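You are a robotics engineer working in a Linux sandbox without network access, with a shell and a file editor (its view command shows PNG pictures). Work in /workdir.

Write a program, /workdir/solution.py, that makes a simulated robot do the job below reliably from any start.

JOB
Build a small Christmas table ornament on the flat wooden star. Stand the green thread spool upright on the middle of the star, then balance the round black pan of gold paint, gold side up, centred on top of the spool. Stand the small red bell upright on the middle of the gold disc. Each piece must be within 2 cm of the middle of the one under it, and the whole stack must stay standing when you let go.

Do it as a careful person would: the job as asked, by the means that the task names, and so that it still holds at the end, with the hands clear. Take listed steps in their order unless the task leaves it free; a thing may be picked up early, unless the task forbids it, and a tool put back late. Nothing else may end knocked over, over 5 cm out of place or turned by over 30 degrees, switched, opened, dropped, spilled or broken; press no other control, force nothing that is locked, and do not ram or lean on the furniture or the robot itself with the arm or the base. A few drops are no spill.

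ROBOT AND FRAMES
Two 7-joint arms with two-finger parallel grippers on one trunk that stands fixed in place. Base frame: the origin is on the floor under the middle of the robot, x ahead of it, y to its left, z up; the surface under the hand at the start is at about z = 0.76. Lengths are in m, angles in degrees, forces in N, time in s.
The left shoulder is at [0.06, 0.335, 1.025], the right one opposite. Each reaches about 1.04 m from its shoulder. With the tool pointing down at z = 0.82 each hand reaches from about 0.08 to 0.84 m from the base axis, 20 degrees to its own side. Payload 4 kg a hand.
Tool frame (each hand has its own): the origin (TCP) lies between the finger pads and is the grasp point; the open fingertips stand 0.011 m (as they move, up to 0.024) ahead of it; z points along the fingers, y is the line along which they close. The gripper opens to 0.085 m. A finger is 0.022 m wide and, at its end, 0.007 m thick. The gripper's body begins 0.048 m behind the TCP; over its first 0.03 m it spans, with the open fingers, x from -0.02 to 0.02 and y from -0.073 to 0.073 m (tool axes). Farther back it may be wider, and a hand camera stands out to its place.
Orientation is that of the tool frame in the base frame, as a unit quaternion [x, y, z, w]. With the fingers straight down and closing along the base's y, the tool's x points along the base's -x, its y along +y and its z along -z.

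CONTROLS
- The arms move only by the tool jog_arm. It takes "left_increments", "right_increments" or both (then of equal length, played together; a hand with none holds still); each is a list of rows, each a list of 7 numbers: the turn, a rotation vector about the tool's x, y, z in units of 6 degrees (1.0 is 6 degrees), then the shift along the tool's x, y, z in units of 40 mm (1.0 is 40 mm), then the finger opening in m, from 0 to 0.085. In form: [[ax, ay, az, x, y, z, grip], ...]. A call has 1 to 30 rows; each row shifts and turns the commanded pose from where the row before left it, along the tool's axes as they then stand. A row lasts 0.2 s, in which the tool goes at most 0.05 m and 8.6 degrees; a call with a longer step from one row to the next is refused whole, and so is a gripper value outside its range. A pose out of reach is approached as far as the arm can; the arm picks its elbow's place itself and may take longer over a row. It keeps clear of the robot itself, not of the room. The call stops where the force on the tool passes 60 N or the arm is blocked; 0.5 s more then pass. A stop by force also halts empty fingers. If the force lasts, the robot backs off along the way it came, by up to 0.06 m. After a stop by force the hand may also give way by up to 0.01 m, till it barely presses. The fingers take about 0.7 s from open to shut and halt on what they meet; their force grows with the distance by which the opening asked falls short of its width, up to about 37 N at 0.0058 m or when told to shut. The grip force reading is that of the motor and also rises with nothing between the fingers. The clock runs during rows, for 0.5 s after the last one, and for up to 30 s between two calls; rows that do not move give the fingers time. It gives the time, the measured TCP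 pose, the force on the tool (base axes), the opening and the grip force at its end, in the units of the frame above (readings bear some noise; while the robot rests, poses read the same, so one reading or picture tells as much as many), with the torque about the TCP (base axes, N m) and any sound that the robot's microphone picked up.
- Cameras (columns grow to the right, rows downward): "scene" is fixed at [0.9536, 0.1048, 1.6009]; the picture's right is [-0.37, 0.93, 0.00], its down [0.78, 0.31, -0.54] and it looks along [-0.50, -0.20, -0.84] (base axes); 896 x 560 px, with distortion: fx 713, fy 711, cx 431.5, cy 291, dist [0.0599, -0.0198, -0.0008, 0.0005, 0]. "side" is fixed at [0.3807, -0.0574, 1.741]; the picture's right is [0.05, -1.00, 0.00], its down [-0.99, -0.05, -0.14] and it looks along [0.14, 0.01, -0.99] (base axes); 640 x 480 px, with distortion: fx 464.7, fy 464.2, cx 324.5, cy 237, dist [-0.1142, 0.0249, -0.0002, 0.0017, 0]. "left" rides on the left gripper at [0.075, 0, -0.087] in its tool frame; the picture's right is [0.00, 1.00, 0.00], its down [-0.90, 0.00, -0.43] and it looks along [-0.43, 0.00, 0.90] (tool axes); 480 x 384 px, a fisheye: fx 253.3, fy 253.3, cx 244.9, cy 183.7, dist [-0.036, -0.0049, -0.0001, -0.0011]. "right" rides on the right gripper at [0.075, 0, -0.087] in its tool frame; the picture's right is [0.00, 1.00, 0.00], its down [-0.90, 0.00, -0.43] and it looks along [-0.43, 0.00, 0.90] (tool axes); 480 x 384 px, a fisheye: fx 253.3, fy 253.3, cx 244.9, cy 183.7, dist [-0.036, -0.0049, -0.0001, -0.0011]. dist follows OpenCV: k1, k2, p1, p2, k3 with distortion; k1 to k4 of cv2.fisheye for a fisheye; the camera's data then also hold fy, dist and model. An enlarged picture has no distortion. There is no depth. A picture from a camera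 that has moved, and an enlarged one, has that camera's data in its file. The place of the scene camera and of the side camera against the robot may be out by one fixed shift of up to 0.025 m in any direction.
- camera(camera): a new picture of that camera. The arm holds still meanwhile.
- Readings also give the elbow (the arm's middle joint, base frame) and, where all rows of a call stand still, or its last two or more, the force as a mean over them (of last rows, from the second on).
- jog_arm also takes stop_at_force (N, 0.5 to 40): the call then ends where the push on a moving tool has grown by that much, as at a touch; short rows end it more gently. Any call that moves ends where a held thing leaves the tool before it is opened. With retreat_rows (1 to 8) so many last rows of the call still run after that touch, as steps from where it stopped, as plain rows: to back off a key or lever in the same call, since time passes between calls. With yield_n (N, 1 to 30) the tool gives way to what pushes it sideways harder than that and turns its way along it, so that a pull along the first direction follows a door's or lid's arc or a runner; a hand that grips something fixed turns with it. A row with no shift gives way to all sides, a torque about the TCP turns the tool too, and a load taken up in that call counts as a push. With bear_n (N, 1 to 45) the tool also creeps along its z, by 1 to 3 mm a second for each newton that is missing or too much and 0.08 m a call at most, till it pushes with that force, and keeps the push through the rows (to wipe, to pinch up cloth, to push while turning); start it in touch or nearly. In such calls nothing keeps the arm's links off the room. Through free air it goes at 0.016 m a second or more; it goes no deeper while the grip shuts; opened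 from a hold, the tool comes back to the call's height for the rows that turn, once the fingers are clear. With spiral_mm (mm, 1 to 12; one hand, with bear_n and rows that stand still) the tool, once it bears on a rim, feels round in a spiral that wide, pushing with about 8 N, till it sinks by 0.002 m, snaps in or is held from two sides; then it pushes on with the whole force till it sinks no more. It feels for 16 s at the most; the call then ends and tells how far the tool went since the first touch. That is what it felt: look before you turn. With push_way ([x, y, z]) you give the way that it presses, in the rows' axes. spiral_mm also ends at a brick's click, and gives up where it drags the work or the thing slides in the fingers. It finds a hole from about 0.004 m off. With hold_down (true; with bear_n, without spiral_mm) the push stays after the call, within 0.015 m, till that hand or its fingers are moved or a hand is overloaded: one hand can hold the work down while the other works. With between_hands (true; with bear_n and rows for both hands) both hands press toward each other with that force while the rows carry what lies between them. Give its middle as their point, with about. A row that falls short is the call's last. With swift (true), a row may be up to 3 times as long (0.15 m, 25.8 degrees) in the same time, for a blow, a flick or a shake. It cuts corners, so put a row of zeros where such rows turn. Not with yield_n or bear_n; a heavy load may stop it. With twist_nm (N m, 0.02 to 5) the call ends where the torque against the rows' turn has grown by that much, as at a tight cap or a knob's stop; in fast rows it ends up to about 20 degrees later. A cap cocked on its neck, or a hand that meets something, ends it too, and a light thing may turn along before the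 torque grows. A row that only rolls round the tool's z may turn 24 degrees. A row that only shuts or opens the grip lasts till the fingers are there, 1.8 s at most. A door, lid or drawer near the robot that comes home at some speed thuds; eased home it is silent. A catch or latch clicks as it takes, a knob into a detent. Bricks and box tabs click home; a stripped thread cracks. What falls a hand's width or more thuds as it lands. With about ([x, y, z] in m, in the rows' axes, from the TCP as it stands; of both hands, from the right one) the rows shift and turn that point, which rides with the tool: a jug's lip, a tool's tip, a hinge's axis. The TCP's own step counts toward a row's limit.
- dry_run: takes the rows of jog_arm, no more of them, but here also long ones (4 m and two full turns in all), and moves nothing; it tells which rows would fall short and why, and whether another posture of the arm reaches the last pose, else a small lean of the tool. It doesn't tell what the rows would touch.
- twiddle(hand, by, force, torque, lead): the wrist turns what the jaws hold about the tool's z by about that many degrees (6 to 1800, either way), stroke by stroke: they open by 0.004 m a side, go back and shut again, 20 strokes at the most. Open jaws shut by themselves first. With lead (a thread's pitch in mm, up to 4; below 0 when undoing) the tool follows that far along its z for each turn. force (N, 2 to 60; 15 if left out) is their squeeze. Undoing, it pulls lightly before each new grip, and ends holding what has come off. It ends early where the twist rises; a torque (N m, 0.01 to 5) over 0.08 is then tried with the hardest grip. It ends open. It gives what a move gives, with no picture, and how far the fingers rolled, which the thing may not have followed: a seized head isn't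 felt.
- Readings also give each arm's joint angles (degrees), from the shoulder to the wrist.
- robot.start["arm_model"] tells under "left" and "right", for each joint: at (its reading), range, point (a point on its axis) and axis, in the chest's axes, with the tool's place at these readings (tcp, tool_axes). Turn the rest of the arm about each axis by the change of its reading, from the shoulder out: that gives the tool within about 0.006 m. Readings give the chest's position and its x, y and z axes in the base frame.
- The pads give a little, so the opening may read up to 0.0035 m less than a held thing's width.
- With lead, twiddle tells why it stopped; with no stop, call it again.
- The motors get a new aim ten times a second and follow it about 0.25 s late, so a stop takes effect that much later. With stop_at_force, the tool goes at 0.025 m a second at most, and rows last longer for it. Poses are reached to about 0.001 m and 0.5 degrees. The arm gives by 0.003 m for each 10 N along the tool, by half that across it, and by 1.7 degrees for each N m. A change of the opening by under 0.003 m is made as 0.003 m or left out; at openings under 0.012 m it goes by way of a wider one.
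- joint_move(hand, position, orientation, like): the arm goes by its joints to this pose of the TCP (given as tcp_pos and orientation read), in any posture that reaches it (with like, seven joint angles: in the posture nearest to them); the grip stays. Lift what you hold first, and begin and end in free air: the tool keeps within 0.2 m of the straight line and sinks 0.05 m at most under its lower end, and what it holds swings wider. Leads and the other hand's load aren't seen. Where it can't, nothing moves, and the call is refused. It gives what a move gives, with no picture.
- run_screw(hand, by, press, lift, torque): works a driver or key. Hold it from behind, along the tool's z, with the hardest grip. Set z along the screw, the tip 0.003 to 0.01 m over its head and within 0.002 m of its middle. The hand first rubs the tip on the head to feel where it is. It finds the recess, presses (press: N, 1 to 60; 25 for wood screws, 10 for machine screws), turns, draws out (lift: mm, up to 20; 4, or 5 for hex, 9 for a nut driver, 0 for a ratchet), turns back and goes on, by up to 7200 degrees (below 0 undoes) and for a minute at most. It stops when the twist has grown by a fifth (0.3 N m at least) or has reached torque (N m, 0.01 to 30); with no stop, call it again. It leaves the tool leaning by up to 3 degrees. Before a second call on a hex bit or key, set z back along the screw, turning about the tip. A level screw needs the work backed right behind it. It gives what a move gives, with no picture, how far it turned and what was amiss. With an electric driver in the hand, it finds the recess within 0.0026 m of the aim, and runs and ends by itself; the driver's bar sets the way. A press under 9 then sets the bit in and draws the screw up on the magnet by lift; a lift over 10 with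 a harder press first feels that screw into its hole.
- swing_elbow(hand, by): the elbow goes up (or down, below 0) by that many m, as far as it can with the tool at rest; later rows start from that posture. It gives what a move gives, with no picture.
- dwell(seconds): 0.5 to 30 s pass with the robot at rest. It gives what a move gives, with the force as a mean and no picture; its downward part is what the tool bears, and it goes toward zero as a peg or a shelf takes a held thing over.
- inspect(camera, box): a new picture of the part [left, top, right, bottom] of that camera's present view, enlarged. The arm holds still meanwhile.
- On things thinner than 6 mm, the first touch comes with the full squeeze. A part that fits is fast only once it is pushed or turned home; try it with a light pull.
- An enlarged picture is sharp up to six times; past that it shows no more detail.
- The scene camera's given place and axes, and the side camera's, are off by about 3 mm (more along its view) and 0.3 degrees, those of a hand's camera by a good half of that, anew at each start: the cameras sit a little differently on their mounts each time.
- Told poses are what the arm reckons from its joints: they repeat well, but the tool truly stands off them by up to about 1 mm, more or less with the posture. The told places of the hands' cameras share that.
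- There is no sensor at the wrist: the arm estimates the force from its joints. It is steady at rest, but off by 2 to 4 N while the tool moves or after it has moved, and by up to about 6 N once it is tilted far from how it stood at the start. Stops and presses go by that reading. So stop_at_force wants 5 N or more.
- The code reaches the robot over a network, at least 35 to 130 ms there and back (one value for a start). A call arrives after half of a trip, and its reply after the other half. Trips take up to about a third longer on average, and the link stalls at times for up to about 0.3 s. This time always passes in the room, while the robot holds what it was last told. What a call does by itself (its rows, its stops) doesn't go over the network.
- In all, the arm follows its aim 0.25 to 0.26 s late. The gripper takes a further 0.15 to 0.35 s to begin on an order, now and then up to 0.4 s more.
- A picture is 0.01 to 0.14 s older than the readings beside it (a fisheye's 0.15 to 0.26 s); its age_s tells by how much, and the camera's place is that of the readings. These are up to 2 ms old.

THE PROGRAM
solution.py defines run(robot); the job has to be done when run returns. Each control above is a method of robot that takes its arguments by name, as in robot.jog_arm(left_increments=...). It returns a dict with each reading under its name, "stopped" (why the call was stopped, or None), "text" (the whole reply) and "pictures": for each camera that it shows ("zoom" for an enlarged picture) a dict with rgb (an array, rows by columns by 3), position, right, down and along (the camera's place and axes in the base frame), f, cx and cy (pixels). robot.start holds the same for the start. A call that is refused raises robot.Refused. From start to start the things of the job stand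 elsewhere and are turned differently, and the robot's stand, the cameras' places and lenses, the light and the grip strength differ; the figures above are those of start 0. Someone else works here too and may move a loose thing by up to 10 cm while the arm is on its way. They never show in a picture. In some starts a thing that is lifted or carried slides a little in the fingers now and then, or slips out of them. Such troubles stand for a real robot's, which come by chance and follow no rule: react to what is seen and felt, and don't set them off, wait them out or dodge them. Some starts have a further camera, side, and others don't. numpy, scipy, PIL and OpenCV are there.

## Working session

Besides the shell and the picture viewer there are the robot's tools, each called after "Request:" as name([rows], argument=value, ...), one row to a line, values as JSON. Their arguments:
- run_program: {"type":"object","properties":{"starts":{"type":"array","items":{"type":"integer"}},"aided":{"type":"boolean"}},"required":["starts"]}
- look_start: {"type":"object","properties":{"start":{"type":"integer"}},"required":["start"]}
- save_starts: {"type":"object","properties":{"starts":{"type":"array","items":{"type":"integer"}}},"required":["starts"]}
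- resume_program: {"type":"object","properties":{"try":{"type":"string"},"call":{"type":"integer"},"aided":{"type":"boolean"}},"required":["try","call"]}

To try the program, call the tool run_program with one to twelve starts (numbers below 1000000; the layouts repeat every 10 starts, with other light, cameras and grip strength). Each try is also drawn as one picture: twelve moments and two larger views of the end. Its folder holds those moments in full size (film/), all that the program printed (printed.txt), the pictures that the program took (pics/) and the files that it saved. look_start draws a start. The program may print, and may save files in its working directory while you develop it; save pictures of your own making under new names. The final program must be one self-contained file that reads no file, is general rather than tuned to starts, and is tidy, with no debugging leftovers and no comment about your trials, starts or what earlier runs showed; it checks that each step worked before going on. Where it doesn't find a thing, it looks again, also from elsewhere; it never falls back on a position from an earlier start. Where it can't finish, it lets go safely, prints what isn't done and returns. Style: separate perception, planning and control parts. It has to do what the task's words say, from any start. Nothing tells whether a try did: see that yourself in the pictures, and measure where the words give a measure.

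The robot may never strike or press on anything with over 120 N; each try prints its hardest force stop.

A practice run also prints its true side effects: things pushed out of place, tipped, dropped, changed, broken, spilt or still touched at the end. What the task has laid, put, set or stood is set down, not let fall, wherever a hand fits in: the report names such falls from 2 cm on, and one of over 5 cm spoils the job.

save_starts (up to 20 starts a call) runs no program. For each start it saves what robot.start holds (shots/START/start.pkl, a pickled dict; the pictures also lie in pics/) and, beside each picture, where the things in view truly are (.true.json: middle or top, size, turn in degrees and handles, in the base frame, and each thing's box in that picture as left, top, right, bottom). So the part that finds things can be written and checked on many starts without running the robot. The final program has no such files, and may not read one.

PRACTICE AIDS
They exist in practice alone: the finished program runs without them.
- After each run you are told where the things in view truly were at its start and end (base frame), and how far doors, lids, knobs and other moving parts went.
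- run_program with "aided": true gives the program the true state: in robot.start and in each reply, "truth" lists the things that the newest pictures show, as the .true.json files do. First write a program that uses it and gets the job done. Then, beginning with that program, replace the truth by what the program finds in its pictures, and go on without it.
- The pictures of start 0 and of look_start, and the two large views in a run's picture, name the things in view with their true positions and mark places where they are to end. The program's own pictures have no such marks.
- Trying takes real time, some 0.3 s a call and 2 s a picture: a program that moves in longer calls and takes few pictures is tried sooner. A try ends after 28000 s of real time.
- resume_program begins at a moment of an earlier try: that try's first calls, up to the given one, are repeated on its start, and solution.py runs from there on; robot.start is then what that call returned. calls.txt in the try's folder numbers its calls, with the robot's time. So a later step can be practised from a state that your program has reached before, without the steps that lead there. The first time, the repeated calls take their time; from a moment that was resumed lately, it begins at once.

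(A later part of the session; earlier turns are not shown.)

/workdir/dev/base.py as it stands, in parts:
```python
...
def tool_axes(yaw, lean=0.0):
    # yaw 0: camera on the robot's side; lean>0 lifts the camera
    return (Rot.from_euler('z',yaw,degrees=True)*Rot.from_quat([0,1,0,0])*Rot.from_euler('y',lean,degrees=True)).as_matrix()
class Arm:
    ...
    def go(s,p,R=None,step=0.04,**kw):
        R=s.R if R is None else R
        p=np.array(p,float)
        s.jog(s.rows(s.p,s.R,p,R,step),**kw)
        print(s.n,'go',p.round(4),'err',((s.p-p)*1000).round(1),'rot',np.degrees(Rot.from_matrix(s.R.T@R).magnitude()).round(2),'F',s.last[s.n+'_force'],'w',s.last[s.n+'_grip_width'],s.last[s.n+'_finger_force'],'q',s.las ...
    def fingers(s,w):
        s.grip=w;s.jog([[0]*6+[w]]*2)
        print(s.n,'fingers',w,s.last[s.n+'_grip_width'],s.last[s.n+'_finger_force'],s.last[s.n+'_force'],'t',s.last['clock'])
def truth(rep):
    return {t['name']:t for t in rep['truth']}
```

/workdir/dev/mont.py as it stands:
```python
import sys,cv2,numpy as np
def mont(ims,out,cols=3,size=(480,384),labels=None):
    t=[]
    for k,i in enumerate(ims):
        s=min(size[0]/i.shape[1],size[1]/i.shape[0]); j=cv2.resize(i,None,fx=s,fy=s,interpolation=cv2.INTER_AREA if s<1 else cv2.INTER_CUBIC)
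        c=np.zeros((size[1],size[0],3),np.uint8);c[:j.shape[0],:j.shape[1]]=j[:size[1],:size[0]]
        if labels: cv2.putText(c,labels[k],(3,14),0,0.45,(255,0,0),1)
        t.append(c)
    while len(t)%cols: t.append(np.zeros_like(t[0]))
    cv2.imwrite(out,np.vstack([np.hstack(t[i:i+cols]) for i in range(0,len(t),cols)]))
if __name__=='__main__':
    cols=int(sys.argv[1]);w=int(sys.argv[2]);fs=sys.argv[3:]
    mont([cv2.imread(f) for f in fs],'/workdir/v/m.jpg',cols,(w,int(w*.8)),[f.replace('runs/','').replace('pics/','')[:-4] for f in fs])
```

View /workdir/v/m.jpg

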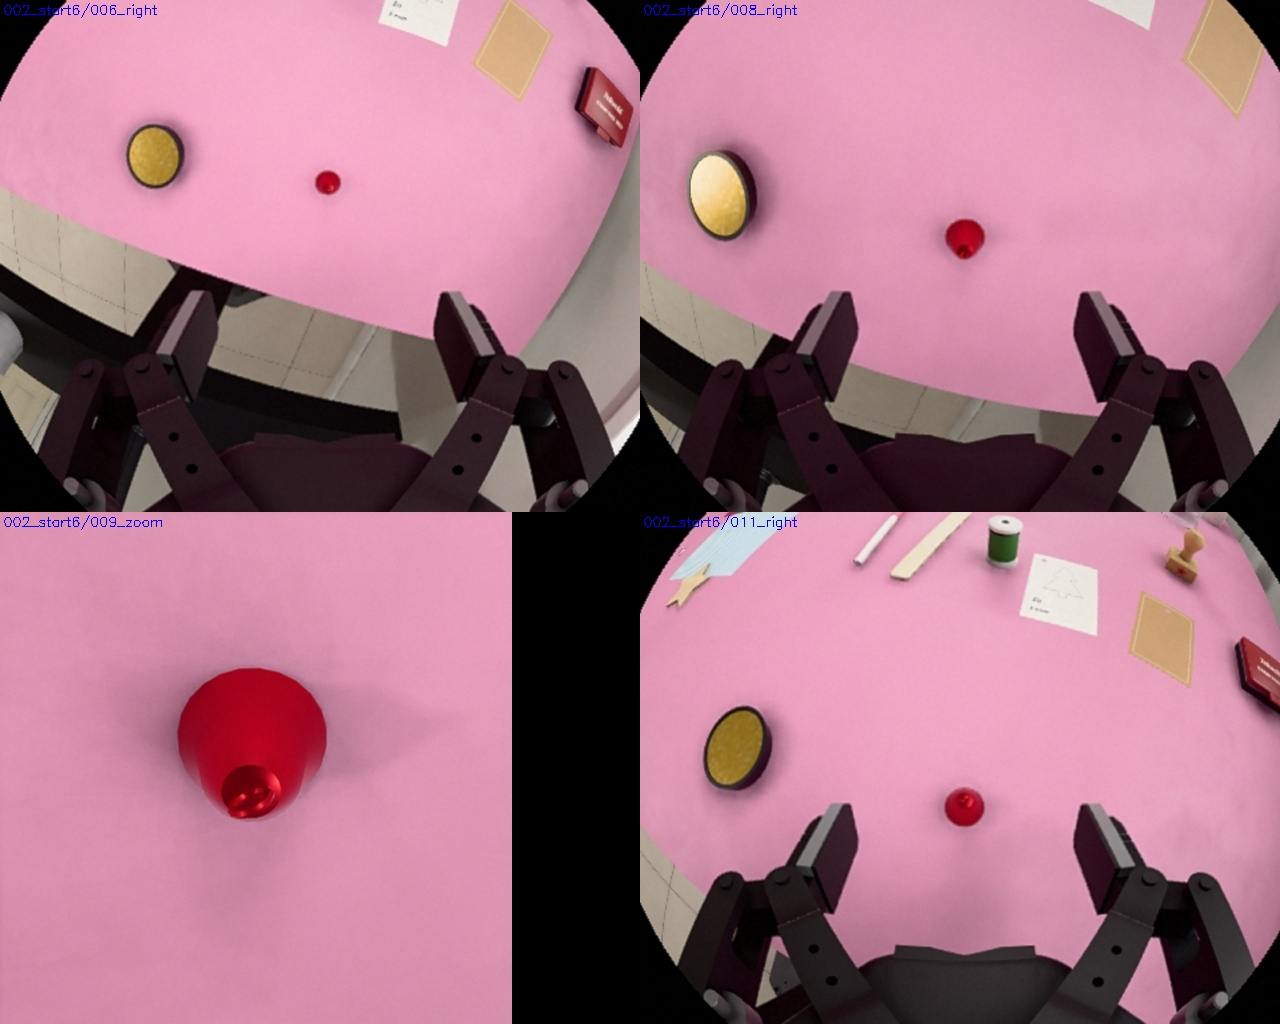

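```bash
cd /workdir; cat >> dev/base.py <<'E'
def project(pic,P):
    P=np.asarray(P,float)-pic['position']
    x,y,z=P@pic['right'],P@pic['down'],P@pic['along']
    d=pic.get('dist')
    if pic.get('model')=='fisheye':
        r=np.hypot(x,y)+1e-12;th=np.arctan2(r,z);t2=th*th
        k=th*(1+t2*(d[0]+t2*(d[1]+t2*(d[2]+t2*d[3]))))/r;u,v=x*k,y*k
    else:
        u,v=x/z,y/z
        if d is not None:
            r2=u*u+v*v;k=1+r2*(d[0]+r2*(d[1]+r2*d[4]))
            u,v=u*k+2*d[2]*u*v+d[3]*(r2+2*u*u),v*k+d[2]*(r2+2*v*v)+2*d[3]*u*v
    return np.stack([pic['cx']+pic['f']*u,pic['cy']+pic.get('fy',pic['f'])*v],-1)
def zoom(robot,cam,pic,P,half):
    u,v=project(pic,P);h,w=pic['rgb'].shape[:2]
    try: return robot.inspect(camera=cam,box=[int(max(0,u-half)),int(max(0,v-half)),int(min(w,u+half)),int(min(h,v+half))])
    except robot.Refused as e: print('refused',e)
def tip(w): return np.interp(w,[0,0.02,0.028,0.04,0.058,0.07,0.085],[.0243,.0241,.0236,.0223,.0193,.0161,.0108])
NAMES=dict(spool='thread spool',star='wooden star',pan='gold paint pan',bell='bell ornament')
def show(rep,tag):
    T=truth(rep);print('   ',tag,{k:(T[n]['centre'],T[n]['tilt']) for k,n in NAMES.items() if n in T})
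E
cat dev/base.py > solution.py; cat >> solution.py <<'E'
SH={'left':np.array([.06,.335,1.025]),'right':np.array([.06,-.335,1.025])}
def bearing(h,p): d=p-SH[h];return np.degrees(np.arctan2(d[1],d[0]))
def need(h,p):
    for l in range(0,60,2):
        R=tool_axes(bearing(h,p)+180,l)
        if np.linalg.norm(np.r_[p[:2],0.88]-R[:,2]*.31-SH[h])<.715: return l
    return 90
def run(robot):
    T=truth(robot.start)
    A={h:Arm(robot,h) for h in SH}
    park={h:np.array([.38,SH[h][1],1.05]) for h in SH}
    for h,a in A.items():
        sg=1 if h=='left' else -1
        a.go((a.p+park[h])/2,tool_axes(sg*90));a.go(park[h],tool_axes(180))
    for name,under,w,low,top in (('spool','star',.028,.012,.765),('pan','spool',.058,.002,.808),('bell','pan',.022,.001,.819)):
        rep=robot.camera(camera='scene');T.update(truth(rep));sc=rep['pictures']['scene']
        o=np.array(T[NAMES[name]]['centre']);g=np.array(T[NAMES[under]]['centre'])
        h=min(SH,key=lambda h:(max(need(h,o),need(h,g)),np.linalg.norm(o-SH[h])));a=A[h];l=max(need(h,o),need(h,g))
        print('==',name,h,l)
        def pose(c,z):
            R=tool_axes(bearing(h,c)+180,l)
            return np.r_[c[:2],z+low+.011*np.sin(np.radians(l))]-R[:,2]*tip(w)+R[:,0]*[1,1,0]*(0.006*np.sin(np.radians(l))/.34),R
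        p,R=pose(o,.76)
        a.grip=min(.085,w+.03)
        a.go(p+[0,0,.08],R)
        rep=robot.camera(camera=h);T.update(truth(rep));o=np.array(T[NAMES[name]]['centre']);p,R=pose(o,.76);show(rep,'over')
        zoom(robot,h,rep['pictures'][h],o,70)
        a.go(p+[0,0,.05],R);a.go(p+[0,0,.005],R,.015);a.go(p,R,.003)
        a.fingers(0);show(a.last,'gripped')
        zoom(robot,'scene',sc,o,45)
        a.go(p+[0,0,.09],R,.015);show(a.last,'lifted')
        p,R=pose(g,top)
        a.go(p+[0,0,.04],R,.03);show(a.last,'carried')
        rep=robot.camera(camera=h);T.update(truth(rep));g=np.array(T[NAMES[under]]['centre']);p,R=pose(g,top);show(rep,'seen')
        a.go(p+[0,0,.012],R,.015);a.go(p+[0,0,.0005],R,.003);show(a.last,'down')
        zoom(robot,'scene',sc,np.r_[g[:2],top],55)
        a.fingers(w+.004);a.fingers(w+.02);show(a.last,'open')
        a.go(p+[0,0,.08],R,.015)
        rep=robot.camera(camera=h);show(rep,'done')
        a.go(park[h],tool_axes(180))
E
```

```text
(no output)
```

Request:
run_program(starts=[6,3,4], aided=true)

```text
start 6: the program ran to its end; ended at 85 s after 64 calls; force stops 0; side effects: spool tipped; picture: runs/003_start6/film.png
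truly, at the start (base frame, m): thread spool middle [0.736, -0.152, 0.781], turned -4.0 degrees; wooden star middle [0.658, 0.239, 0.763], turned -90.0 degrees; gold paint pan middle [0.505, -0.037, 0.765], turned 30.0 degrees; bell ornament middle [0.527, -0.194, 0.769], turned 135.0 degrees; gift tag middle [0.72, -0.21, 0.76], its own corners [[0.673, -0.184, 0.76], [0.678, -0.244, 0.76], [0.767, -0.236, 0.76], [0.762, -0.176, 0.76]], 100% lying open; gift tag middle [0.715, -0.305, 0.76], its own corners [[0.674, -0.27, 0.76], [0.667, -0.329, 0.76], [0.756, -0.34, 0.76], [0.763, -0.281, 0.76]], 100% lying open; ink pad lid middle [0.724, -0.43, 0.777], turned to -0.0 degrees (shut 0.0, open 150.0); paper burnisher middle [0.752, -0.085, 0.763], turned -4.0 degrees; ink pad middle [0.725, -0.43, 0.767], turned -90.0 degrees; striped card middle [0.825, 0.254, 0.76], its own corners [[0.675, 0.364, 0.76], [0.673, 0.15, 0.76], [0.97, 0.146, 0.76], [0.972, 0.361, 0.76]], 100% lying open; creasing pen middle [0.76, -0.024, 0.765], turned 6.0 degrees; bonbon charm middle [0.754, 0.44, 0.763], turned -117.0 degrees; star stamp middle [0.84, -0.33, 0.79], turned -98.0 degrees
truly, at the end (base frame, m): thread spool middle [0.717, -0.147, 0.774], turned 109.0 degrees; wooden star middle [0.658, 0.239, 0.763], turned -90.0 degrees; gold paint pan middle [0.706, -0.111, 0.765], turned -23.0 degrees; bell ornament middle [0.604, 0.144, 0.769], turned 146.0 degrees; gift tag middle [0.715, -0.305, 0.76], its own corners [[0.674, -0.27, 0.76], [0.667, -0.329, 0.76], [0.756, -0.34, 0.76], [0.763, -0.281, 0.76]], 100% lying open
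truly, parts that move: ink pad lid turns from 0 (shut) to 150 (open) degrees: -0 at the start, -0 to -0 on the way, -0 at the end
0.1, 1.4, 0.5] w 0.052 0.1 q [-0.1, 45.2, -26.0, 97.0, 26.7, 43.8, -21.8] t 67.8
right go [ 0.527 -0.194  0.785] err [0.1 0.  0.1] rot 0.43 F [0.6, 1.7, 0.2] w 0.052 0.0 q [0.1, 45.9, -25.7, 96.5, 26.6, 43.9, -22.1] t 68.8
right fingers 0 0.0159 44.1 [0.6, 1.0, 3.4] t 70.6
    gripped {'spool': ([0.717, -0.147, 0.774], 90), 'star': ([0.658, 0.239, 0.763], 0), 'pan': ([0.706, -0.111, 0.765], 0), 'bell': ([0.527, -0.194, 0.769], 0)}
right go [ 0.527 -0.194  0.875] err [ 0.2 -0.8 -1.6] rot 0.22 F [-0.3, 0.3, 0.0] w 0.0159 44.2 q [-2.4, 37.9, -29.5, 92.2, 21.5, 55.6, -17.2] t 72.5
    lifted {'spool': ([0.717, -0.147, 0.774], 90), 'star': ([0.658, 0.239, 0.763], 0), 'pan': ([0.706, -0.111, 0.765], 0), 'bell': ([0.527, -0.195, 0.855], 0)}
right go [ 0.706 -0.111  0.884] err [ 0.2 -0.4  0.8] rot 0.36 F [-0.2, 0.1, 2.3] w 0.0144 43.8 q [11.9, 63.3, -26.3, 34.3, 23.2, 85.2, -7.4] t 74.7
    carried {'spool': ([0.717, -0.147, 0.774], 90), 'star': ([0.658, 0.239, 0.763], 0), 'pan': ([0.706, -0.111, 0.765], 0), 'bell': ([0.706, -0.112, 0.861], 1)}
    seen {'spool': ([0.717, -0.147, 0.774], 90), 'star': ([0.658, 0.239, 0.763], 0), 'pan': ([0.706, -0.111, 0.765], 0), 'bell': ([0.706, -0.112, 0.861], 1)}
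STOP stopped in row 2 (right hand): the held thing left the tool; the commanded pose is now the measured one
right go [ 0.706 -0.111  0.856] err [-1.2  0.  -0.7] rot 0.16 F [-0.5, 0.1, 0.7] w 0.0 30.4 q [11.8, 64.2, -25.7, 37.9, 23.5, 81.1, -8.3] t 76.1
right go [ 0.706  -0.111   0.8445] err [-0.3  0.  -0.4] rot 0.16 F [-1.4, -0.2, 0.9] w 0.0 30.2 q [11.7, 64.8, -25.5, 38.5, 23.5, 79.9, -8.5] t 77.5
    down {'spool': ([0.717, -0.147, 0.774], 90), 'star': ([0.658, 0.239, 0.763], 0), 'pan': ([0.706, -0.111, 0.765], 0), 'bell': ([0.604, 0.144, 0.769], 0)}
right fingers 0.026 0.026 0.0 [-2.1, 0.5, 0.7] t 79.0
right fingers 0.041999999999999996 0.042 0.1 [-2.0, 0.4, 0.7] t 80.4
    open {'spool': ([0.717, -0.147, 0.774], 90), 'star': ([0.658, 0.239, 0.763], 0), 'pan': ([0.706, -0.111, 0.765], 0), 'bell': ([0.604, 0.144, 0.769], 0)}
right go [ 0.706 -0.111  0.924] err [-0.5 -0.8  0.3] rot 0.16 F [-2.5, 0.3, -0.4] w 0.042 0.0 q [13.4, 62.3, -25.1, 28.3, 22.3, 91.5, -5.9] t 82.2
    done {'spool': ([0.717, -0.147, 0.774], 90), 'star': ([0.658, 0.239, 0.763], 0), 'pan': ([0.706, -0.111, 0.765], 0), 'bell': ([0.604, 0.144, 0.769], 0)}
right go [ 0.38  -0.335  1.05 ] err [-0.3 -0.2  0.5] rot 0.28 F [0.2, 0.7, 1.2] w 0.042 0.1 q [-26.2, 3.3, -26.3, 102.8, 1.4, 74.2, -0.5] t 85.2

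start 3: the program ran to its end; ended at 85 s after 64 calls; force stops 0; side effects: none; picture: runs/003_start3/film.png
truly, at the start (base frame, m): thread spool middle [0.793, 0.067, 0.781], turned 163.0 degrees; wooden star middle [0.705, -0.148, 0.763], turned -85.0 degrees; gold paint pan middle [0.638, -0.3, 0.765], turned -128.0 degrees; bell ornament middle [0.424, 0.024, 0.769], turned -38.0 degrees; gift tag middle [0.715, -0.305, 0.76], its own corners [[0.674, -0.27, 0.76], [0.667, -0.329, 0.76], [0.756, -0.34, 0.76], [0.763, -0.281, 0.76]], 100% lying open; gift tag middle [0.72, -0.21, 0.76], its own corners [[0.673, -0.184, 0.76], [0.678, -0.244, 0.76], [0.767, -0.236, 0.76], [0.762, -0.176, 0.76]], 100% lying open; ink pad lid middle [0.724, -0.43, 0.777], turned to -0.0 degrees (shut 0.0, open 150.0); ink pad middle [0.725, -0.43, 0.767], turned -90.0 degrees; paper burnisher middle [0.752, -0.085, 0.763], turned -4.0 degrees; star stamp middle [0.84, -0.33, 0.79], turned -98.0 degrees; striped card middle [0.825, 0.255, 0.76], its own corners [[0.675, 0.364, 0.76], [0.673, 0.15, 0.76], [0.97, 0.146, 0.76], [0.972, 0.361, 0.76]], 100% lying open; creasing pen middle [0.76, -0.024, 0.765], turned 6.0 degrees; bonbon charm middle [0.754, 0.44, 0.763], turned -117.0 degrees
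truly, at the end (base frame, m): thread spool middle [0.887, 0.063, 0.781], turned 164.0 degrees; wooden star middle [0.705, -0.148, 0.763], turned -85.0 degrees; gold paint pan middle [0.887, 0.063, 0.808], turned -99.0 degrees; bell ornament middle [0.89, 0.062, 0.823], turned -12.0 degrees; gift tag middle [0.715, -0.305, 0.76], its own corners [[0.674, -0.27, 0.76], [0.667, -0.329, 0.76], [0.756, -0.34, 0.76], [0.763, -0.281, 0.76]], 100% lying open; ink pad lid middle [0.724, -0.43, 0.777], turned to -0.0 degrees (shut 0.0, open 150.0)
truly, parts that move: ink pad lid turns from 0 (shut) to 150 (open) degrees: -0 at the start, -0 to -0 on the way, -0 at the end
.0 q [48.5, 28.8, 11.8, 133.9, 20.2, -17.3, -20.8] t 64.8
left go [0.42   0.0274 0.792 ] err [ 0.3 -0.4 -0.7] rot 0.22 F [0.9, 0.0, -0.7] w 0.0521 0.0 q [50.5, 37.9, 15.0, 135.4, 18.9, -28.3, -20.3] t 66.2
left go [0.42   0.0274 0.787 ] err [-0.1  0.7 -0. ] rot 0.22 F [1.3, -0.2, -1.6] w 0.0521 0.0 q [50.5, 38.6, 15.1, 135.7, 18.6, -29.3, -20.1] t 67.2
left fingers 0 0.0152 40.6 [0.7, -0.7, 1.3] t 68.7
    gripped {'spool': ([0.887, 0.063, 0.781], 0), 'star': ([0.705, -0.148, 0.763], 0), 'pan': ([0.887, 0.063, 0.808], 0), 'bell': ([0.426, 0.023, 0.769], 1)}
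left go [0.42   0.0274 0.877 ] err [-0.2 -0.7 -0.9] rot 0.18 F [0.7, -0.8, -3.3] w 0.0152 40.9 q [45.4, 22.0, 7.3, 131.7, 23.8, -8.2, -23.4] t 70.6
    lifted {'spool': ([0.887, 0.063, 0.781], 0), 'star': ([0.705, -0.148, 0.763], 0), 'pan': ([0.887, 0.063, 0.808], 0), 'bell': ([0.426, 0.021, 0.857], 1)}
left go [0.882  0.0646 0.886 ] err [ 0.5 -0.4 -0.9] rot 0.18 F [-1.5, -0.3, -2.2] w 0.0152 40.7 q [12.7, 66.9, -20.6, 34.5, 24.0, 46.9, -8.4] t 74.5
    carried {'spool': ([0.887, 0.063, 0.781], 0), 'star': ([0.705, -0.148, 0.763], 0), 'pan': ([0.887, 0.063, 0.808], 0), 'bell': ([0.89, 0.061, 0.866], 1)}
    seen {'spool': ([0.887, 0.063, 0.781], 0), 'star': ([0.705, -0.148, 0.763], 0), 'pan': ([0.887, 0.063, 0.808], 0), 'bell': ([0.89, 0.062, 0.866], 1)}
left go [0.882  0.0646 0.858 ] err [-0.2  0.4 -0.3] rot 0.18 F [-0.4, 0.4, -1.2] w 0.0152 41.2 q [12.5, 68.0, -19.8, 37.1, 24.3, 43.3, -9.3] t 75.5
left go [0.882  0.0646 0.8465] err [-0.4 -0.4 -0.1] rot 0.26 F [1.2, -0.9, -2.0] w 0.0152 40.7 q [12.6, 68.8, -19.5, 37.5, 24.3, 42.2, -9.6] t 76.9
    down {'spool': ([0.887, 0.063, 0.781], 0), 'star': ([0.705, -0.148, 0.763], 0), 'pan': ([0.887, 0.063, 0.808], 0), 'bell': ([0.889, 0.061, 0.827], 1)}
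left fingers 0.026 0.0261 0.1 [0.4, 0.8, -2.3] t 78.3
left fingers 0.041999999999999996 0.0419 0.1 [0.4, 1.0, -2.3] t 79.7
    open {'spool': ([0.887, 0.063, 0.781], 0), 'star': ([0.705, -0.148, 0.763], 0), 'pan': ([0.887, 0.063, 0.808], 0), 'bell': ([0.89, 0.062, 0.823], 0)}
left go [0.882  0.0646 0.926 ] err [-0.  -0.3  0.4] rot 0.25 F [-0.1, 1.6, -2.2] w 0.0419 0.0 q [13.1, 65.2, -20.7, 30.8, 22.5, 51.9, -6.9] t 81.5
    done {'spool': ([0.887, 0.063, 0.781], 0), 'star': ([0.705, -0.148, 0.763], 0), 'pan': ([0.887, 0.063, 0.808], 0), 'bell': ([0.89, 0.062, 0.823], 0)}
left go [0.38  0.335 1.05 ] err [-0.2 -0.1 -0.5] rot 0.36 F [0.7, 0.7, 0.3] w 0.0419 0.1 q [-20.9, 3.0, -20.7, 103.2, 1.1, 73.8, -0.2] t 85.2

start 4: the program ran to its end; ended at 77 s after 64 calls; force stops 0; side effects: none; picture: runs/003_start4/film.png
truly, at the start (base frame, m): thread spool middle [0.748, 0.177, 0.781], turned -73.0 degrees; wooden star middle [0.414, 0.021, 0.762], turned 80.0 degrees; gold paint pan middle [0.41, -0.246, 0.765], turned -110.0 degrees; bell ornament middle [0.403, -0.163, 0.769], turned -110.0 degrees; gift tag middle [0.665, -0.255, 0.76], its own corners [[0.624, -0.22, 0.76], [0.617, -0.279, 0.76], [0.706, -0.29, 0.76], [0.713, -0.231, 0.76]], 100% lying open; gift tag middle [0.67, -0.16, 0.76], its own corners [[0.623, -0.134, 0.76], [0.628, -0.194, 0.76], [0.717, -0.186, 0.76], [0.712, -0.126, 0.76]], 100% lying open; ink pad lid middle [0.674, -0.38, 0.777], turned to -0.0 degrees (shut 0.0, open 150.0); ink pad middle [0.675, -0.38, 0.767], turned -90.0 degrees; creasing pen middle [0.71, 0.026, 0.765], turned 6.0 degrees; paper burnisher middle [0.702, -0.035, 0.763], turned -4.0 degrees; star stamp middle [0.79, -0.28, 0.79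], turned -98.0 degrees; striped card middle [0.775, 0.304, 0.76], its own corners [[0.625, 0.414, 0.76], [0.623, 0.2, 0.76], [0.92, 0.196, 0.76], [0.922, 0.411, 0.76]], 100% lying open; ruler middle [0.814, 0.295, 0.761], turned -91.0 degrees; bonbon charm middle [0.704, 0.49, 0.763], turned -117.0 degrees; glue stick cap middle [0.85, -0.07, 0.831], turned -90.0 degrees; glue stick middle [0.85, -0.07, 0.797], turned -90.0 degrees
truly, at the end (base frame, m): thread spool middle [0.413, 0.022, 0.786], turned -105.0 degrees; wooden star middle [0.414, 0.021, 0.762], turned 80.0 degrees; gold paint pan middle [0.413, 0.022, 0.813], turned -75.0 degrees; bell ornament middle [0.416, -0.234, 0.769], turned -109.0 degrees; ink pad lid middle [0.674, -0.38, 0.777], turned to -0.0 degrees (shut 0.0, open 150.0); ink pad middle [0.675, -0.38, 0.767], turned -90.0 degrees; gift tag middle [0.665, -0.255, 0.76], its own corners [[0.624, -0.22, 0.76], [0.617, -0.279, 0.76], [0.706, -0.29, 0.76], [0.713, -0.231, 0.76]], 100% lying open; gift tag middle [0.67, -0.16, 0.76], its own corners [[0.623, -0.134, 0.76], [0.628, -0.194, 0.76], [0.717, -0.186, 0.76], [0.712, -0.126, 0.76]], 100% lying open
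truly, parts that move: ink pad lid turns from 0 (shut) to 150 (open) degrees: -0 at the start, -0 to -0 on the way, -0 at the end
-1.7] w 0.0524 0.1 q [8.2, 30.3, -24.0, 115.1, 19.1, 38.5, -17.6] t 59.0
right go [ 0.403 -0.163  0.79 ] err [ 0.1  0.1 -0.3] rot 0.38 F [-0.9, 2.8, -0.1] w 0.0524 0.0 q [11.4, 35.6, -20.0, 117.4, 22.7, 30.8, -20.7] t 60.2
right go [ 0.403 -0.163  0.785] err [-0.9 -0.1  0.5] rot 0.44 F [1.0, 1.8, -1.1] w 0.0524 0.0 q [12.3, 35.8, -19.0, 118.2, 23.2, 29.2, -21.9] t 61.1
right fingers 0 0.0 35.8 [1.0, 1.8, -1.2] t 62.9
    gripped {'spool': ([0.413, 0.022, 0.786], 0), 'star': ([0.414, 0.021, 0.762], 0), 'pan': ([0.413, 0.022, 0.813], 0), 'bell': ([0.416, -0.234, 0.769], 0)}
right go [ 0.403 -0.163  0.875] err [ 0.1 -0.3  0.1] rot 0.3 F [-0.9, 2.1, -1.0] w 0.0 35.8 q [6.6, 25.6, -25.8, 112.7, 15.4, 45.0, -14.8] t 64.7
    lifted {'spool': ([0.413, 0.022, 0.786], 0), 'star': ([0.414, 0.021, 0.762], 0), 'pan': ([0.413, 0.022, 0.813], 0), 'bell': ([0.416, -0.234, 0.769], 0)}
right go [0.413 0.022 0.884] err [-0.5  0.9  0.2] rot 0.67 F [1.5, 0.2, -1.0] w 0.0 35.3 q [27.0, 38.7, -29.7, 88.4, 21.0, 59.0, -16.4] t 66.6
    carried {'spool': ([0.413, 0.022, 0.786], 0), 'star': ([0.414, 0.021, 0.762], 0), 'pan': ([0.413, 0.022, 0.813], 0), 'bell': ([0.416, -0.234, 0.769], 0)}
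    seen {'spool': ([0.413, 0.022, 0.786], 0), 'star': ([0.414, 0.021, 0.762], 0), 'pan': ([0.413, 0.022, 0.813], 0), 'bell': ([0.416, -0.234, 0.769], 0)}
right go [0.413 0.022 0.856] err [-0.5 -0.2 -0.4] rot 0.44 F [0.2, 1.6, 2.0] w 0.0 35.1 q [27.3, 40.3, -28.4, 91.4, 22.2, 53.7, -18.0] t 67.6
right go [0.413  0.022  0.8445] err [ 0.5 -1.1 -0.2] rot 0.22 F [-1.2, 1.7, 0.6] w 0.0 35.7 q [27.9, 41.4, -27.6, 91.6, 22.9, 52.8, -18.5] t 68.9
    down {'spool': ([0.413, 0.022, 0.786], 0), 'star': ([0.414, 0.021, 0.762], 0), 'pan': ([0.413, 0.022, 0.813], 0), 'bell': ([0.416, -0.234, 0.769], 0)}
right fingers 0.026 0.026 0.0 [-1.2, 1.8, 0.5] t 70.3
right fingers 0.041999999999999996 0.042 0.1 [0.6, 0.8, 0.9] t 71.7
    open {'spool': ([0.413, 0.022, 0.786], 0), 'star': ([0.414, 0.021, 0.762], 0), 'pan': ([0.413, 0.022, 0.813], 0), 'bell': ([0.416, -0.234, 0.769], 0)}
right go [0.413 0.022 0.924] err [0.2 0.  0.5] rot 0.22 F [-0.5, 0.3, -2.7] w 0.042 0.0 q [26.8, 35.4, -29.9, 85.6, 18.9, 64.0, -15.3] t 73.4
    done {'spool': ([0.413, 0.022, 0.786], 0), 'star': ([0.414, 0.021, 0.762], 0), 'pan': ([0.413, 0.022, 0.813], 0), 'bell': ([0.416, -0.234, 0.769], 0)}
right go [ 0.38  -0.335  1.05 ] err [ 2.2  0.8 -0.6] rot 0.51 F [-1.4, 0.5, 0.6] w 0.042 0.0 q [-14.9, 3.4, -14.8, 102.5, 1.0, 74.4, 0.3] t 76.8
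```

```bash
cd /workdir; for s in 6 3 4; do echo "#### $s"; grep -E "==|fingers 0 |STOP|over|gripped|lifted|carried|down|open" runs/003_start$s/printed.txt | sed "s/[][()',{}:]//g; s/0\././g" | cut -c1-170; done
```

```text
#### 6
== spool right 26
    over spool .736 -.152 .781 0 star .658 .239 .763 0 pan .505 -.037 .765 0 bell .527 -.194 .769 0
right fingers 0 .0276 44.0 .1 2.0 .1 t 21.4
    gripped spool .736 -.153 .782 0 star .658 .239 .763 0 pan .505 -.037 .765 0 bell .527 -.194 .769 0
STOP stopped in row 7 right hand the held thing left the tool; the commanded pose is now the measured one
    lifted spool .72 -.155 .774 90 star .658 .239 .763 0 pan .505 -.037 .765 0 bell .527 -.194 .769 0
    carried spool .72 -.155 .774 90 star .658 .239 .763 0 pan .505 -.037 .765 0 bell .527 -.194 .769 0
    down spool .72 -.155 .774 90 star .658 .239 .763 0 pan .505 -.037 .765 0 bell .527 -.194 .769 0
    open spool .72 -.155 .774 90 star .658 .239 .763 0 pan .505 -.037 .765 0 bell .527 -.194 .769 0
== pan right 0
    over spool .72 -.155 .774 90 star .658 .239 .763 0 pan .505 -.037 .765 0 bell .527 -.194 .769 0
right fingers 0 .058 43.6 -1.0 .1 3.9 t 47.2
    gripped spool .72 -.155 .774 90 star .658 .239 .763 0 pan .505 -.037 .765 0 bell .527 -.194 .769 0
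    lifted spool .72 -.155 .774 90 star .658 .239 .763 0 pan .505 -.036 .852 1 bell .527 -.194 .769 0
    carried spool .72 -.155 .774 90 star .658 .239 .763 0 pan .719 -.156 .85 0 bell .527 -.194 .769 0
    down spool .72 -.155 .774 90 star .658 .239 .763 0 pan .719 -.155 .811 1 bell .527 -.194 .769 0
    open spool .717 -.147 .774 90 star .658 .239 .763 0 pan .706 -.111 .765 0 bell .527 -.194 .769 0
== bell right 0
    over spool .717 -.147 .774 90 star .658 .239 .763 0 pan .706 -.111 .765 0 bell .527 -.194 .769 0
right fingers 0 .0159 44.1 .6 1.0 3.4 t 7.6
    gripped spool .717 -.147 .774 90 star .658 .239 .763 0 pan .706 -.111 .765 0 bell .527 -.194 .769 0
    lifted spool .717 -.147 .774 90 star .658 .239 .763 0 pan .706 -.111 .765 0 bell .527 -.195 .855 0
    carried spool .717 -.147 .774 90 star .658 .239 .763 0 pan .706 -.111 .765 0 bell .706 -.112 .861 1
STOP stopped in row 2 right hand the held thing left the tool; the commanded pose is now the measured one
    down spool .717 -.147 .774 90 star .658 .239 .763 0 pan .706 -.111 .765 0 bell .604 .144 .769 0
    open spool .717 -.147 .774 90 star .658 .239 .763 0 pan .706 -.111 .765 0 bell .604 .144 .769 0
#### 3
== spool left 20
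    over spool .793 .067 .781 0 star .705 -.148 .763 0 pan .638 -.3 .765 0 bell .424 .024 .769 0
left fingers 0 .0 32.9 .3 1.6 -.1 t 2.2
    gripped spool .886 .061 .781 0 star .705 -.148 .763 0 pan .638 -.3 .765 0 bell .424 .024 .769 0
    lifted spool .886 .061 .781 0 star .705 -.148 .763 0 pan .638 -.3 .765 0 bell .424 .024 .769 0
    carried spool .886 .061 .781 0 star .705 -.148 .763 0 pan .638 -.3 .765 0 bell .424 .024 .769 0
    down spool .886 .061 .781 0 star .705 -.148 .763 0 pan .638 -.3 .765 0 bell .424 .024 .769 0
    open spool .886 .061 .781 0 star .705 -.148 .763 0 pan .638 -.3 .765 0 bell .424 .024 .769 0
== pan left 34
    over spool .886 .061 .781 0 star .705 -.148 .763 0 pan .638 -.3 .765 0 bell .424 .024 .769 0
left fingers 0 .0571 4.7 1.3 .5 .3 t 44.9
    gripped spool .886 .061 .781 0 star .705 -.148 .763 0 pan .638 -.3 .766 0 bell .424 .024 .769 0
    lifted spool .886 .061 .781 0 star .705 -.148 .763 0 pan .638 -.301 .856 0 bell .424 .024 .769 0
    carried spool .886 .061 .781 0 star .705 -.148 .763 0 pan .887 .061 .852 0 bell .424 .024 .769 0
    down spool .886 .061 .781 0 star .705 -.148 .763 0 pan .887 .061 .815 0 bell .424 .024 .769 0
    open spool .887 .063 .781 0 star .705 -.148 .763 0 pan .887 .063 .808 0 bell .424 .024 .769 0
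== bell left 34
    over spool .887 .063 .781 0 star .705 -.148 .763 0 pan .887 .063 .808 0 bell .424 .024 .769 0
left fingers 0 .0152 4.6 .7 -.7 1.3 t 68.7
    gripped spool .887 .063 .781 0 star .705 -.148 .763 0 pan .887 .063 .808 0 bell .426 .023 .769 1
    lifted spool .887 .063 .781 0 star .705 -.148 .763 0 pan .887 .063 .808 0 bell .426 .021 .857 1
    carried spool .887 .063 .781 0 star .705 -.148 .763 0 pan .887 .063 .808 0 bell .89 .061 .866 1
    down spool .887 .063 .781 0 star .705 -.148 .763 0 pan .887 .063 .808 0 bell .889 .061 .827 1
    open spool .887 .063 .781 0 star .705 -.148 .763 0 pan .887 .063 .808 0 bell .89 .062 .823 0
#### 4
== spool left 2
    over spool .748 .177 .781 0 star .414 .021 .762 0 pan .41 -.246 .765 0 bell .403 -.163 .769 0
left fingers 0 .0272 43.3 .4 .6 2.1 t 19.7
    gripped spool .748 .178 .782 0 star .414 .021 .762 0 pan .41 -.246 .765 0 bell .403 -.163 .769 0
    lifted spool .747 .177 .871 0 star .414 .021 .762 0 pan .41 -.246 .765 0 bell .403 -.163 .769 0
    carried spool .414 .021 .824 0 star .414 .021 .762 0 pan .41 -.246 .765 0 bell .403 -.163 .769 0
    down spool .413 .022 .786 0 star .414 .021 .762 0 pan .41 -.246 .765 0 bell .403 -.163 .769 0
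    open spool .413 .022 .786 0 star .414 .021 .762 0 pan .41 -.246 .765 0 bell .403 -.163 .769 0
== pan right 0
    over spool .413 .022 .786 0 star .414 .021 .762 0 pan .41 -.246 .765 0 bell .403 -.163 .769 0
right fingers 0 .058 43.0 .7 1.7 -.3 t 42.4
    gripped spool .413 .022 .786 0 star .414 .021 .762 0 pan .41 -.246 .766 0 bell .403 -.163 .769 0
    lifted spool .413 .022 .786 0 star .414 .021 .762 0 pan .41 -.247 .855 0 bell .403 -.163 .769 0
    carried spool .413 .022 .786 0 star .414 .021 .762 0 pan .412 .022 .85 1 bell .403 -.163 .769 0
    down spool .413 .022 .786 0 star .414 .021 .762 0 pan .413 .021 .814 0 bell .403 -.163 .769 0
    open spool .413 .022 .786 0 star .414 .021 .762 0 pan .413 .022 .813 0 bell .403 -.163 .769 0
== bell right 0
    over spool .413 .022 .786 0 star .414 .021 .762 0 pan .413 .022 .813 0 bell .403 -.163 .769 0
right fingers 0 .0 35.8 1.0 1.8 -1.2 t 62.9
    gripped spool .413 .022 .786 0 star .414 .021 .762 0 pan .413 .022 .813 0 bell .416 -.234 .769 0
    lifted spool .413 .022 .786 0 star .414 .021 .762 0 pan .413 .022 .813 0 bell .416 -.234 .769 0
    carried spool .413 .022 .786 0 star .414 .021 .762 0 pan .413 .022 .813 0 bell .416 -.234 .769 0
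    down spool .413 .022 .786 0 star .414 .021 .762 0 pan .413 .022 .813 0 bell .416 -.234 .769 0
    open spool .413 .022 .786 0 star .414 .021 .762 0 pan .413 .022 .813 0 bell .416 -.234 .769 0
```

```bash
cd /workdir; python3 dev/mont.py 5 360 $(ls runs/003_start6/pics/*.png | grep -v -E "000_|scene") $(ls runs/003_start3/pics/*.png | grep -v -E "000_|scene" | tail -10)
```

```text
(no output)
```

View /workdir/v/m.jpg

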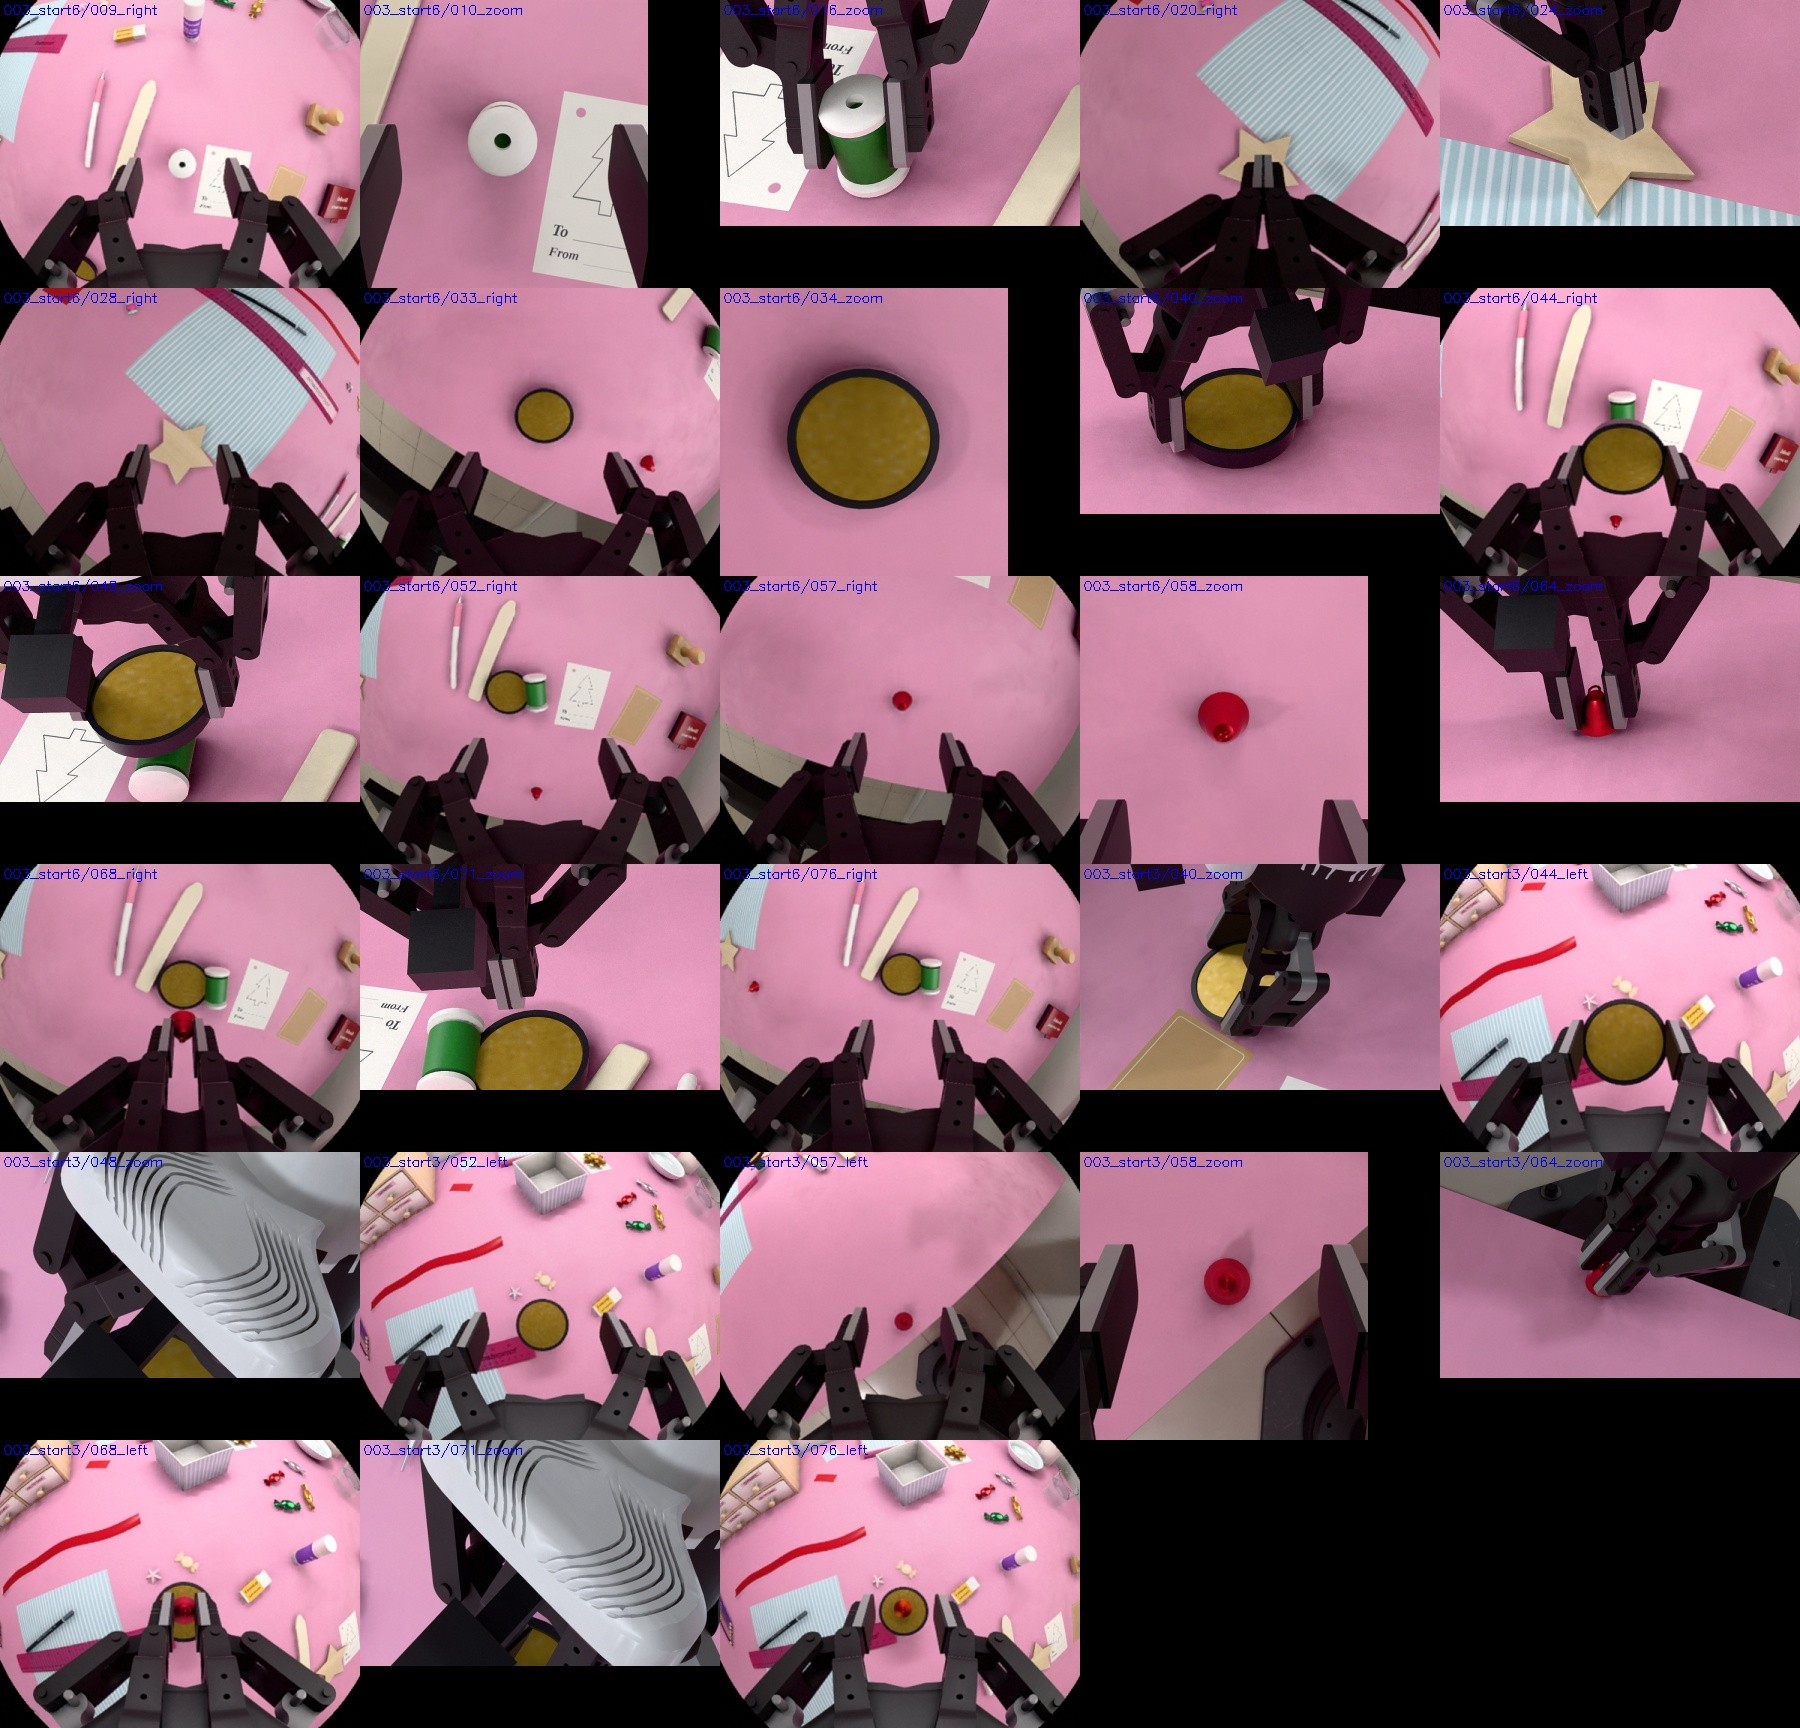

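```bash
cd /workdir; cat >> dev/base.py <<'E'
import builtins
def print(*a):
    with open('log.txt','a') as f: builtins.print(*a,file=f)
SH={'left':np.array([.06,.335,1.025]),'right':np.array([.06,-.335,1.025])}
def bearing(h,p): d=p-SH[h];return np.degrees(np.arctan2(d[1],d[0]))
E
cat dev/base.py > solution.py; cat >> solution.py <<'E'
def run(robot):
    A={h:Arm(robot,h) for h in SH}
    park={h:np.array([.27,SH[h][1],1.05]) for h in SH}
    for h,a in A.items():
        sg=1 if h=='left' else -1
        a.go((a.p+park[h])/2,tool_axes(sg*90));a.go(park[h],tool_axes(180))
    robot.camera(camera='scene');robot.camera(camera='left');robot.camera(camera='right');robot.camera(camera='side')
    a=A['right'];L=A['left']
    def where(n):
        t=truth(robot.dwell(seconds=.5))[NAMES[n]];return np.array(t['centre']),t['tilt']
    def pose(h,c,z,l,low,w):
        R=tool_axes(bearing(h,c)+180,l)
        return np.r_[c[:2],z+low+.011*np.sin(np.radians(l))]-R[:,2]*tip(w)+R[:,0]*[1,1,0]*min(.007,0.006*np.sin(np.radians(l))/.34),R
    for l,low,ask in ((0,.001,.019),(0,.001,.019),(0,.0003,.0205),(0,.002,.019),(0,.001,.0175),(0,.004,.017),(0,.008,.013),(20,.0005,.019),(35,.0005,.019),(35,.001,.0175)):
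        o,_=where('bell');p,R=pose('right',o,.76,l,low,.02)
        print('==',l,low,ask,o)
        a.grip=.04
        a.go(p+[0,0,.04],R);a.go(p+[0,0,.003],R,.015);a.go(p,R,.003)
        a.fingers(ask);print('## gripped',where('bell'))
        a.go(p+[0,0,.03],R,.015);print('## lifted',where('bell'),a.last['right_grip_width'],a.last['right_finger_force'])
        a.go(p+[-.1,0,.03],R,.04);a.go(p+[0,0,.03],R,.04);robot.dwell(seconds=10);a.go(p+[0,0,.03],R,.04)
        print('## later',where('bell'),a.last['right_grip_width'],a.last['right_finger_force'])
        a.go(p+[0,0,.005],R,.015);a.go(p-[0,0,.004],R,.001,stop_at_force=5);print('## down',where('bell'),(a.p-p).round(4))
        a.fingers(.03);a.go(p+[0,0,.04],R);print('## open',where('bell'))
    # side views
    Ro=tool_axes(-100+180,75)
    for n,w,low,ask in (('bell',.02,.001,.019),('pan',.058,.002,.055),('spool',.028,.022,.025)):
        robot.camera(camera='side')
        h='right' if n=='bell' else 'left';g='left' if n=='bell' else 'right';a=A[h];b=A[g];sg=1 if h=='left' else -1
        for k in range(3):
            o,_=where(n);p,R=pose(h,o,.76,0,low,w)
            a.grip=min(.085,w+.025)
            a.go(p+[0,0,.06],R);a.go(p+[0,0,.003],R,.015);a.go(p,R,.003);a.fingers(ask);a.go(p+[0,0,.1],R,.015)
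            if where(n)[0][2]>.82: break
        R=tool_axes(-sg*90,0)
        a.go([.5,sg*.1,1.0],R)
        Ro=tool_axes(sg*70+180,90)
        b.go([.45,-sg*.25,1.0],tool_axes(180+sg*30,30));b.go([.47,-sg*.04,.92],Ro)
        for l in (0,-40,-75):
            a.go([.5,sg*.1,1.0],tool_axes(-sg*90,l))
            rep=robot.camera(camera=g);t=truth(rep).get(NAMES[n]);print('## shown',n,t)
            zoom(robot,g,rep['pictures'][g],a.p+a.R[:,2]*.015,40)
        b.go([.45,-sg*.25,1.0],tool_axes(180+sg*30,30));b.go(park[g],tool_axes(180))
        a.go([.5,sg*.1,1.0],tool_axes(-sg*90,0))
        p,R=pose(h,o,.76,0,low,w)
        a.go(p+[0,0,.06],R);a.go(p,R,.01);a.fingers(w+.02);a.go(p+[0,0,.1],R);a.go(park[h],tool_axes(180))
E
```

```text
(no output)
```

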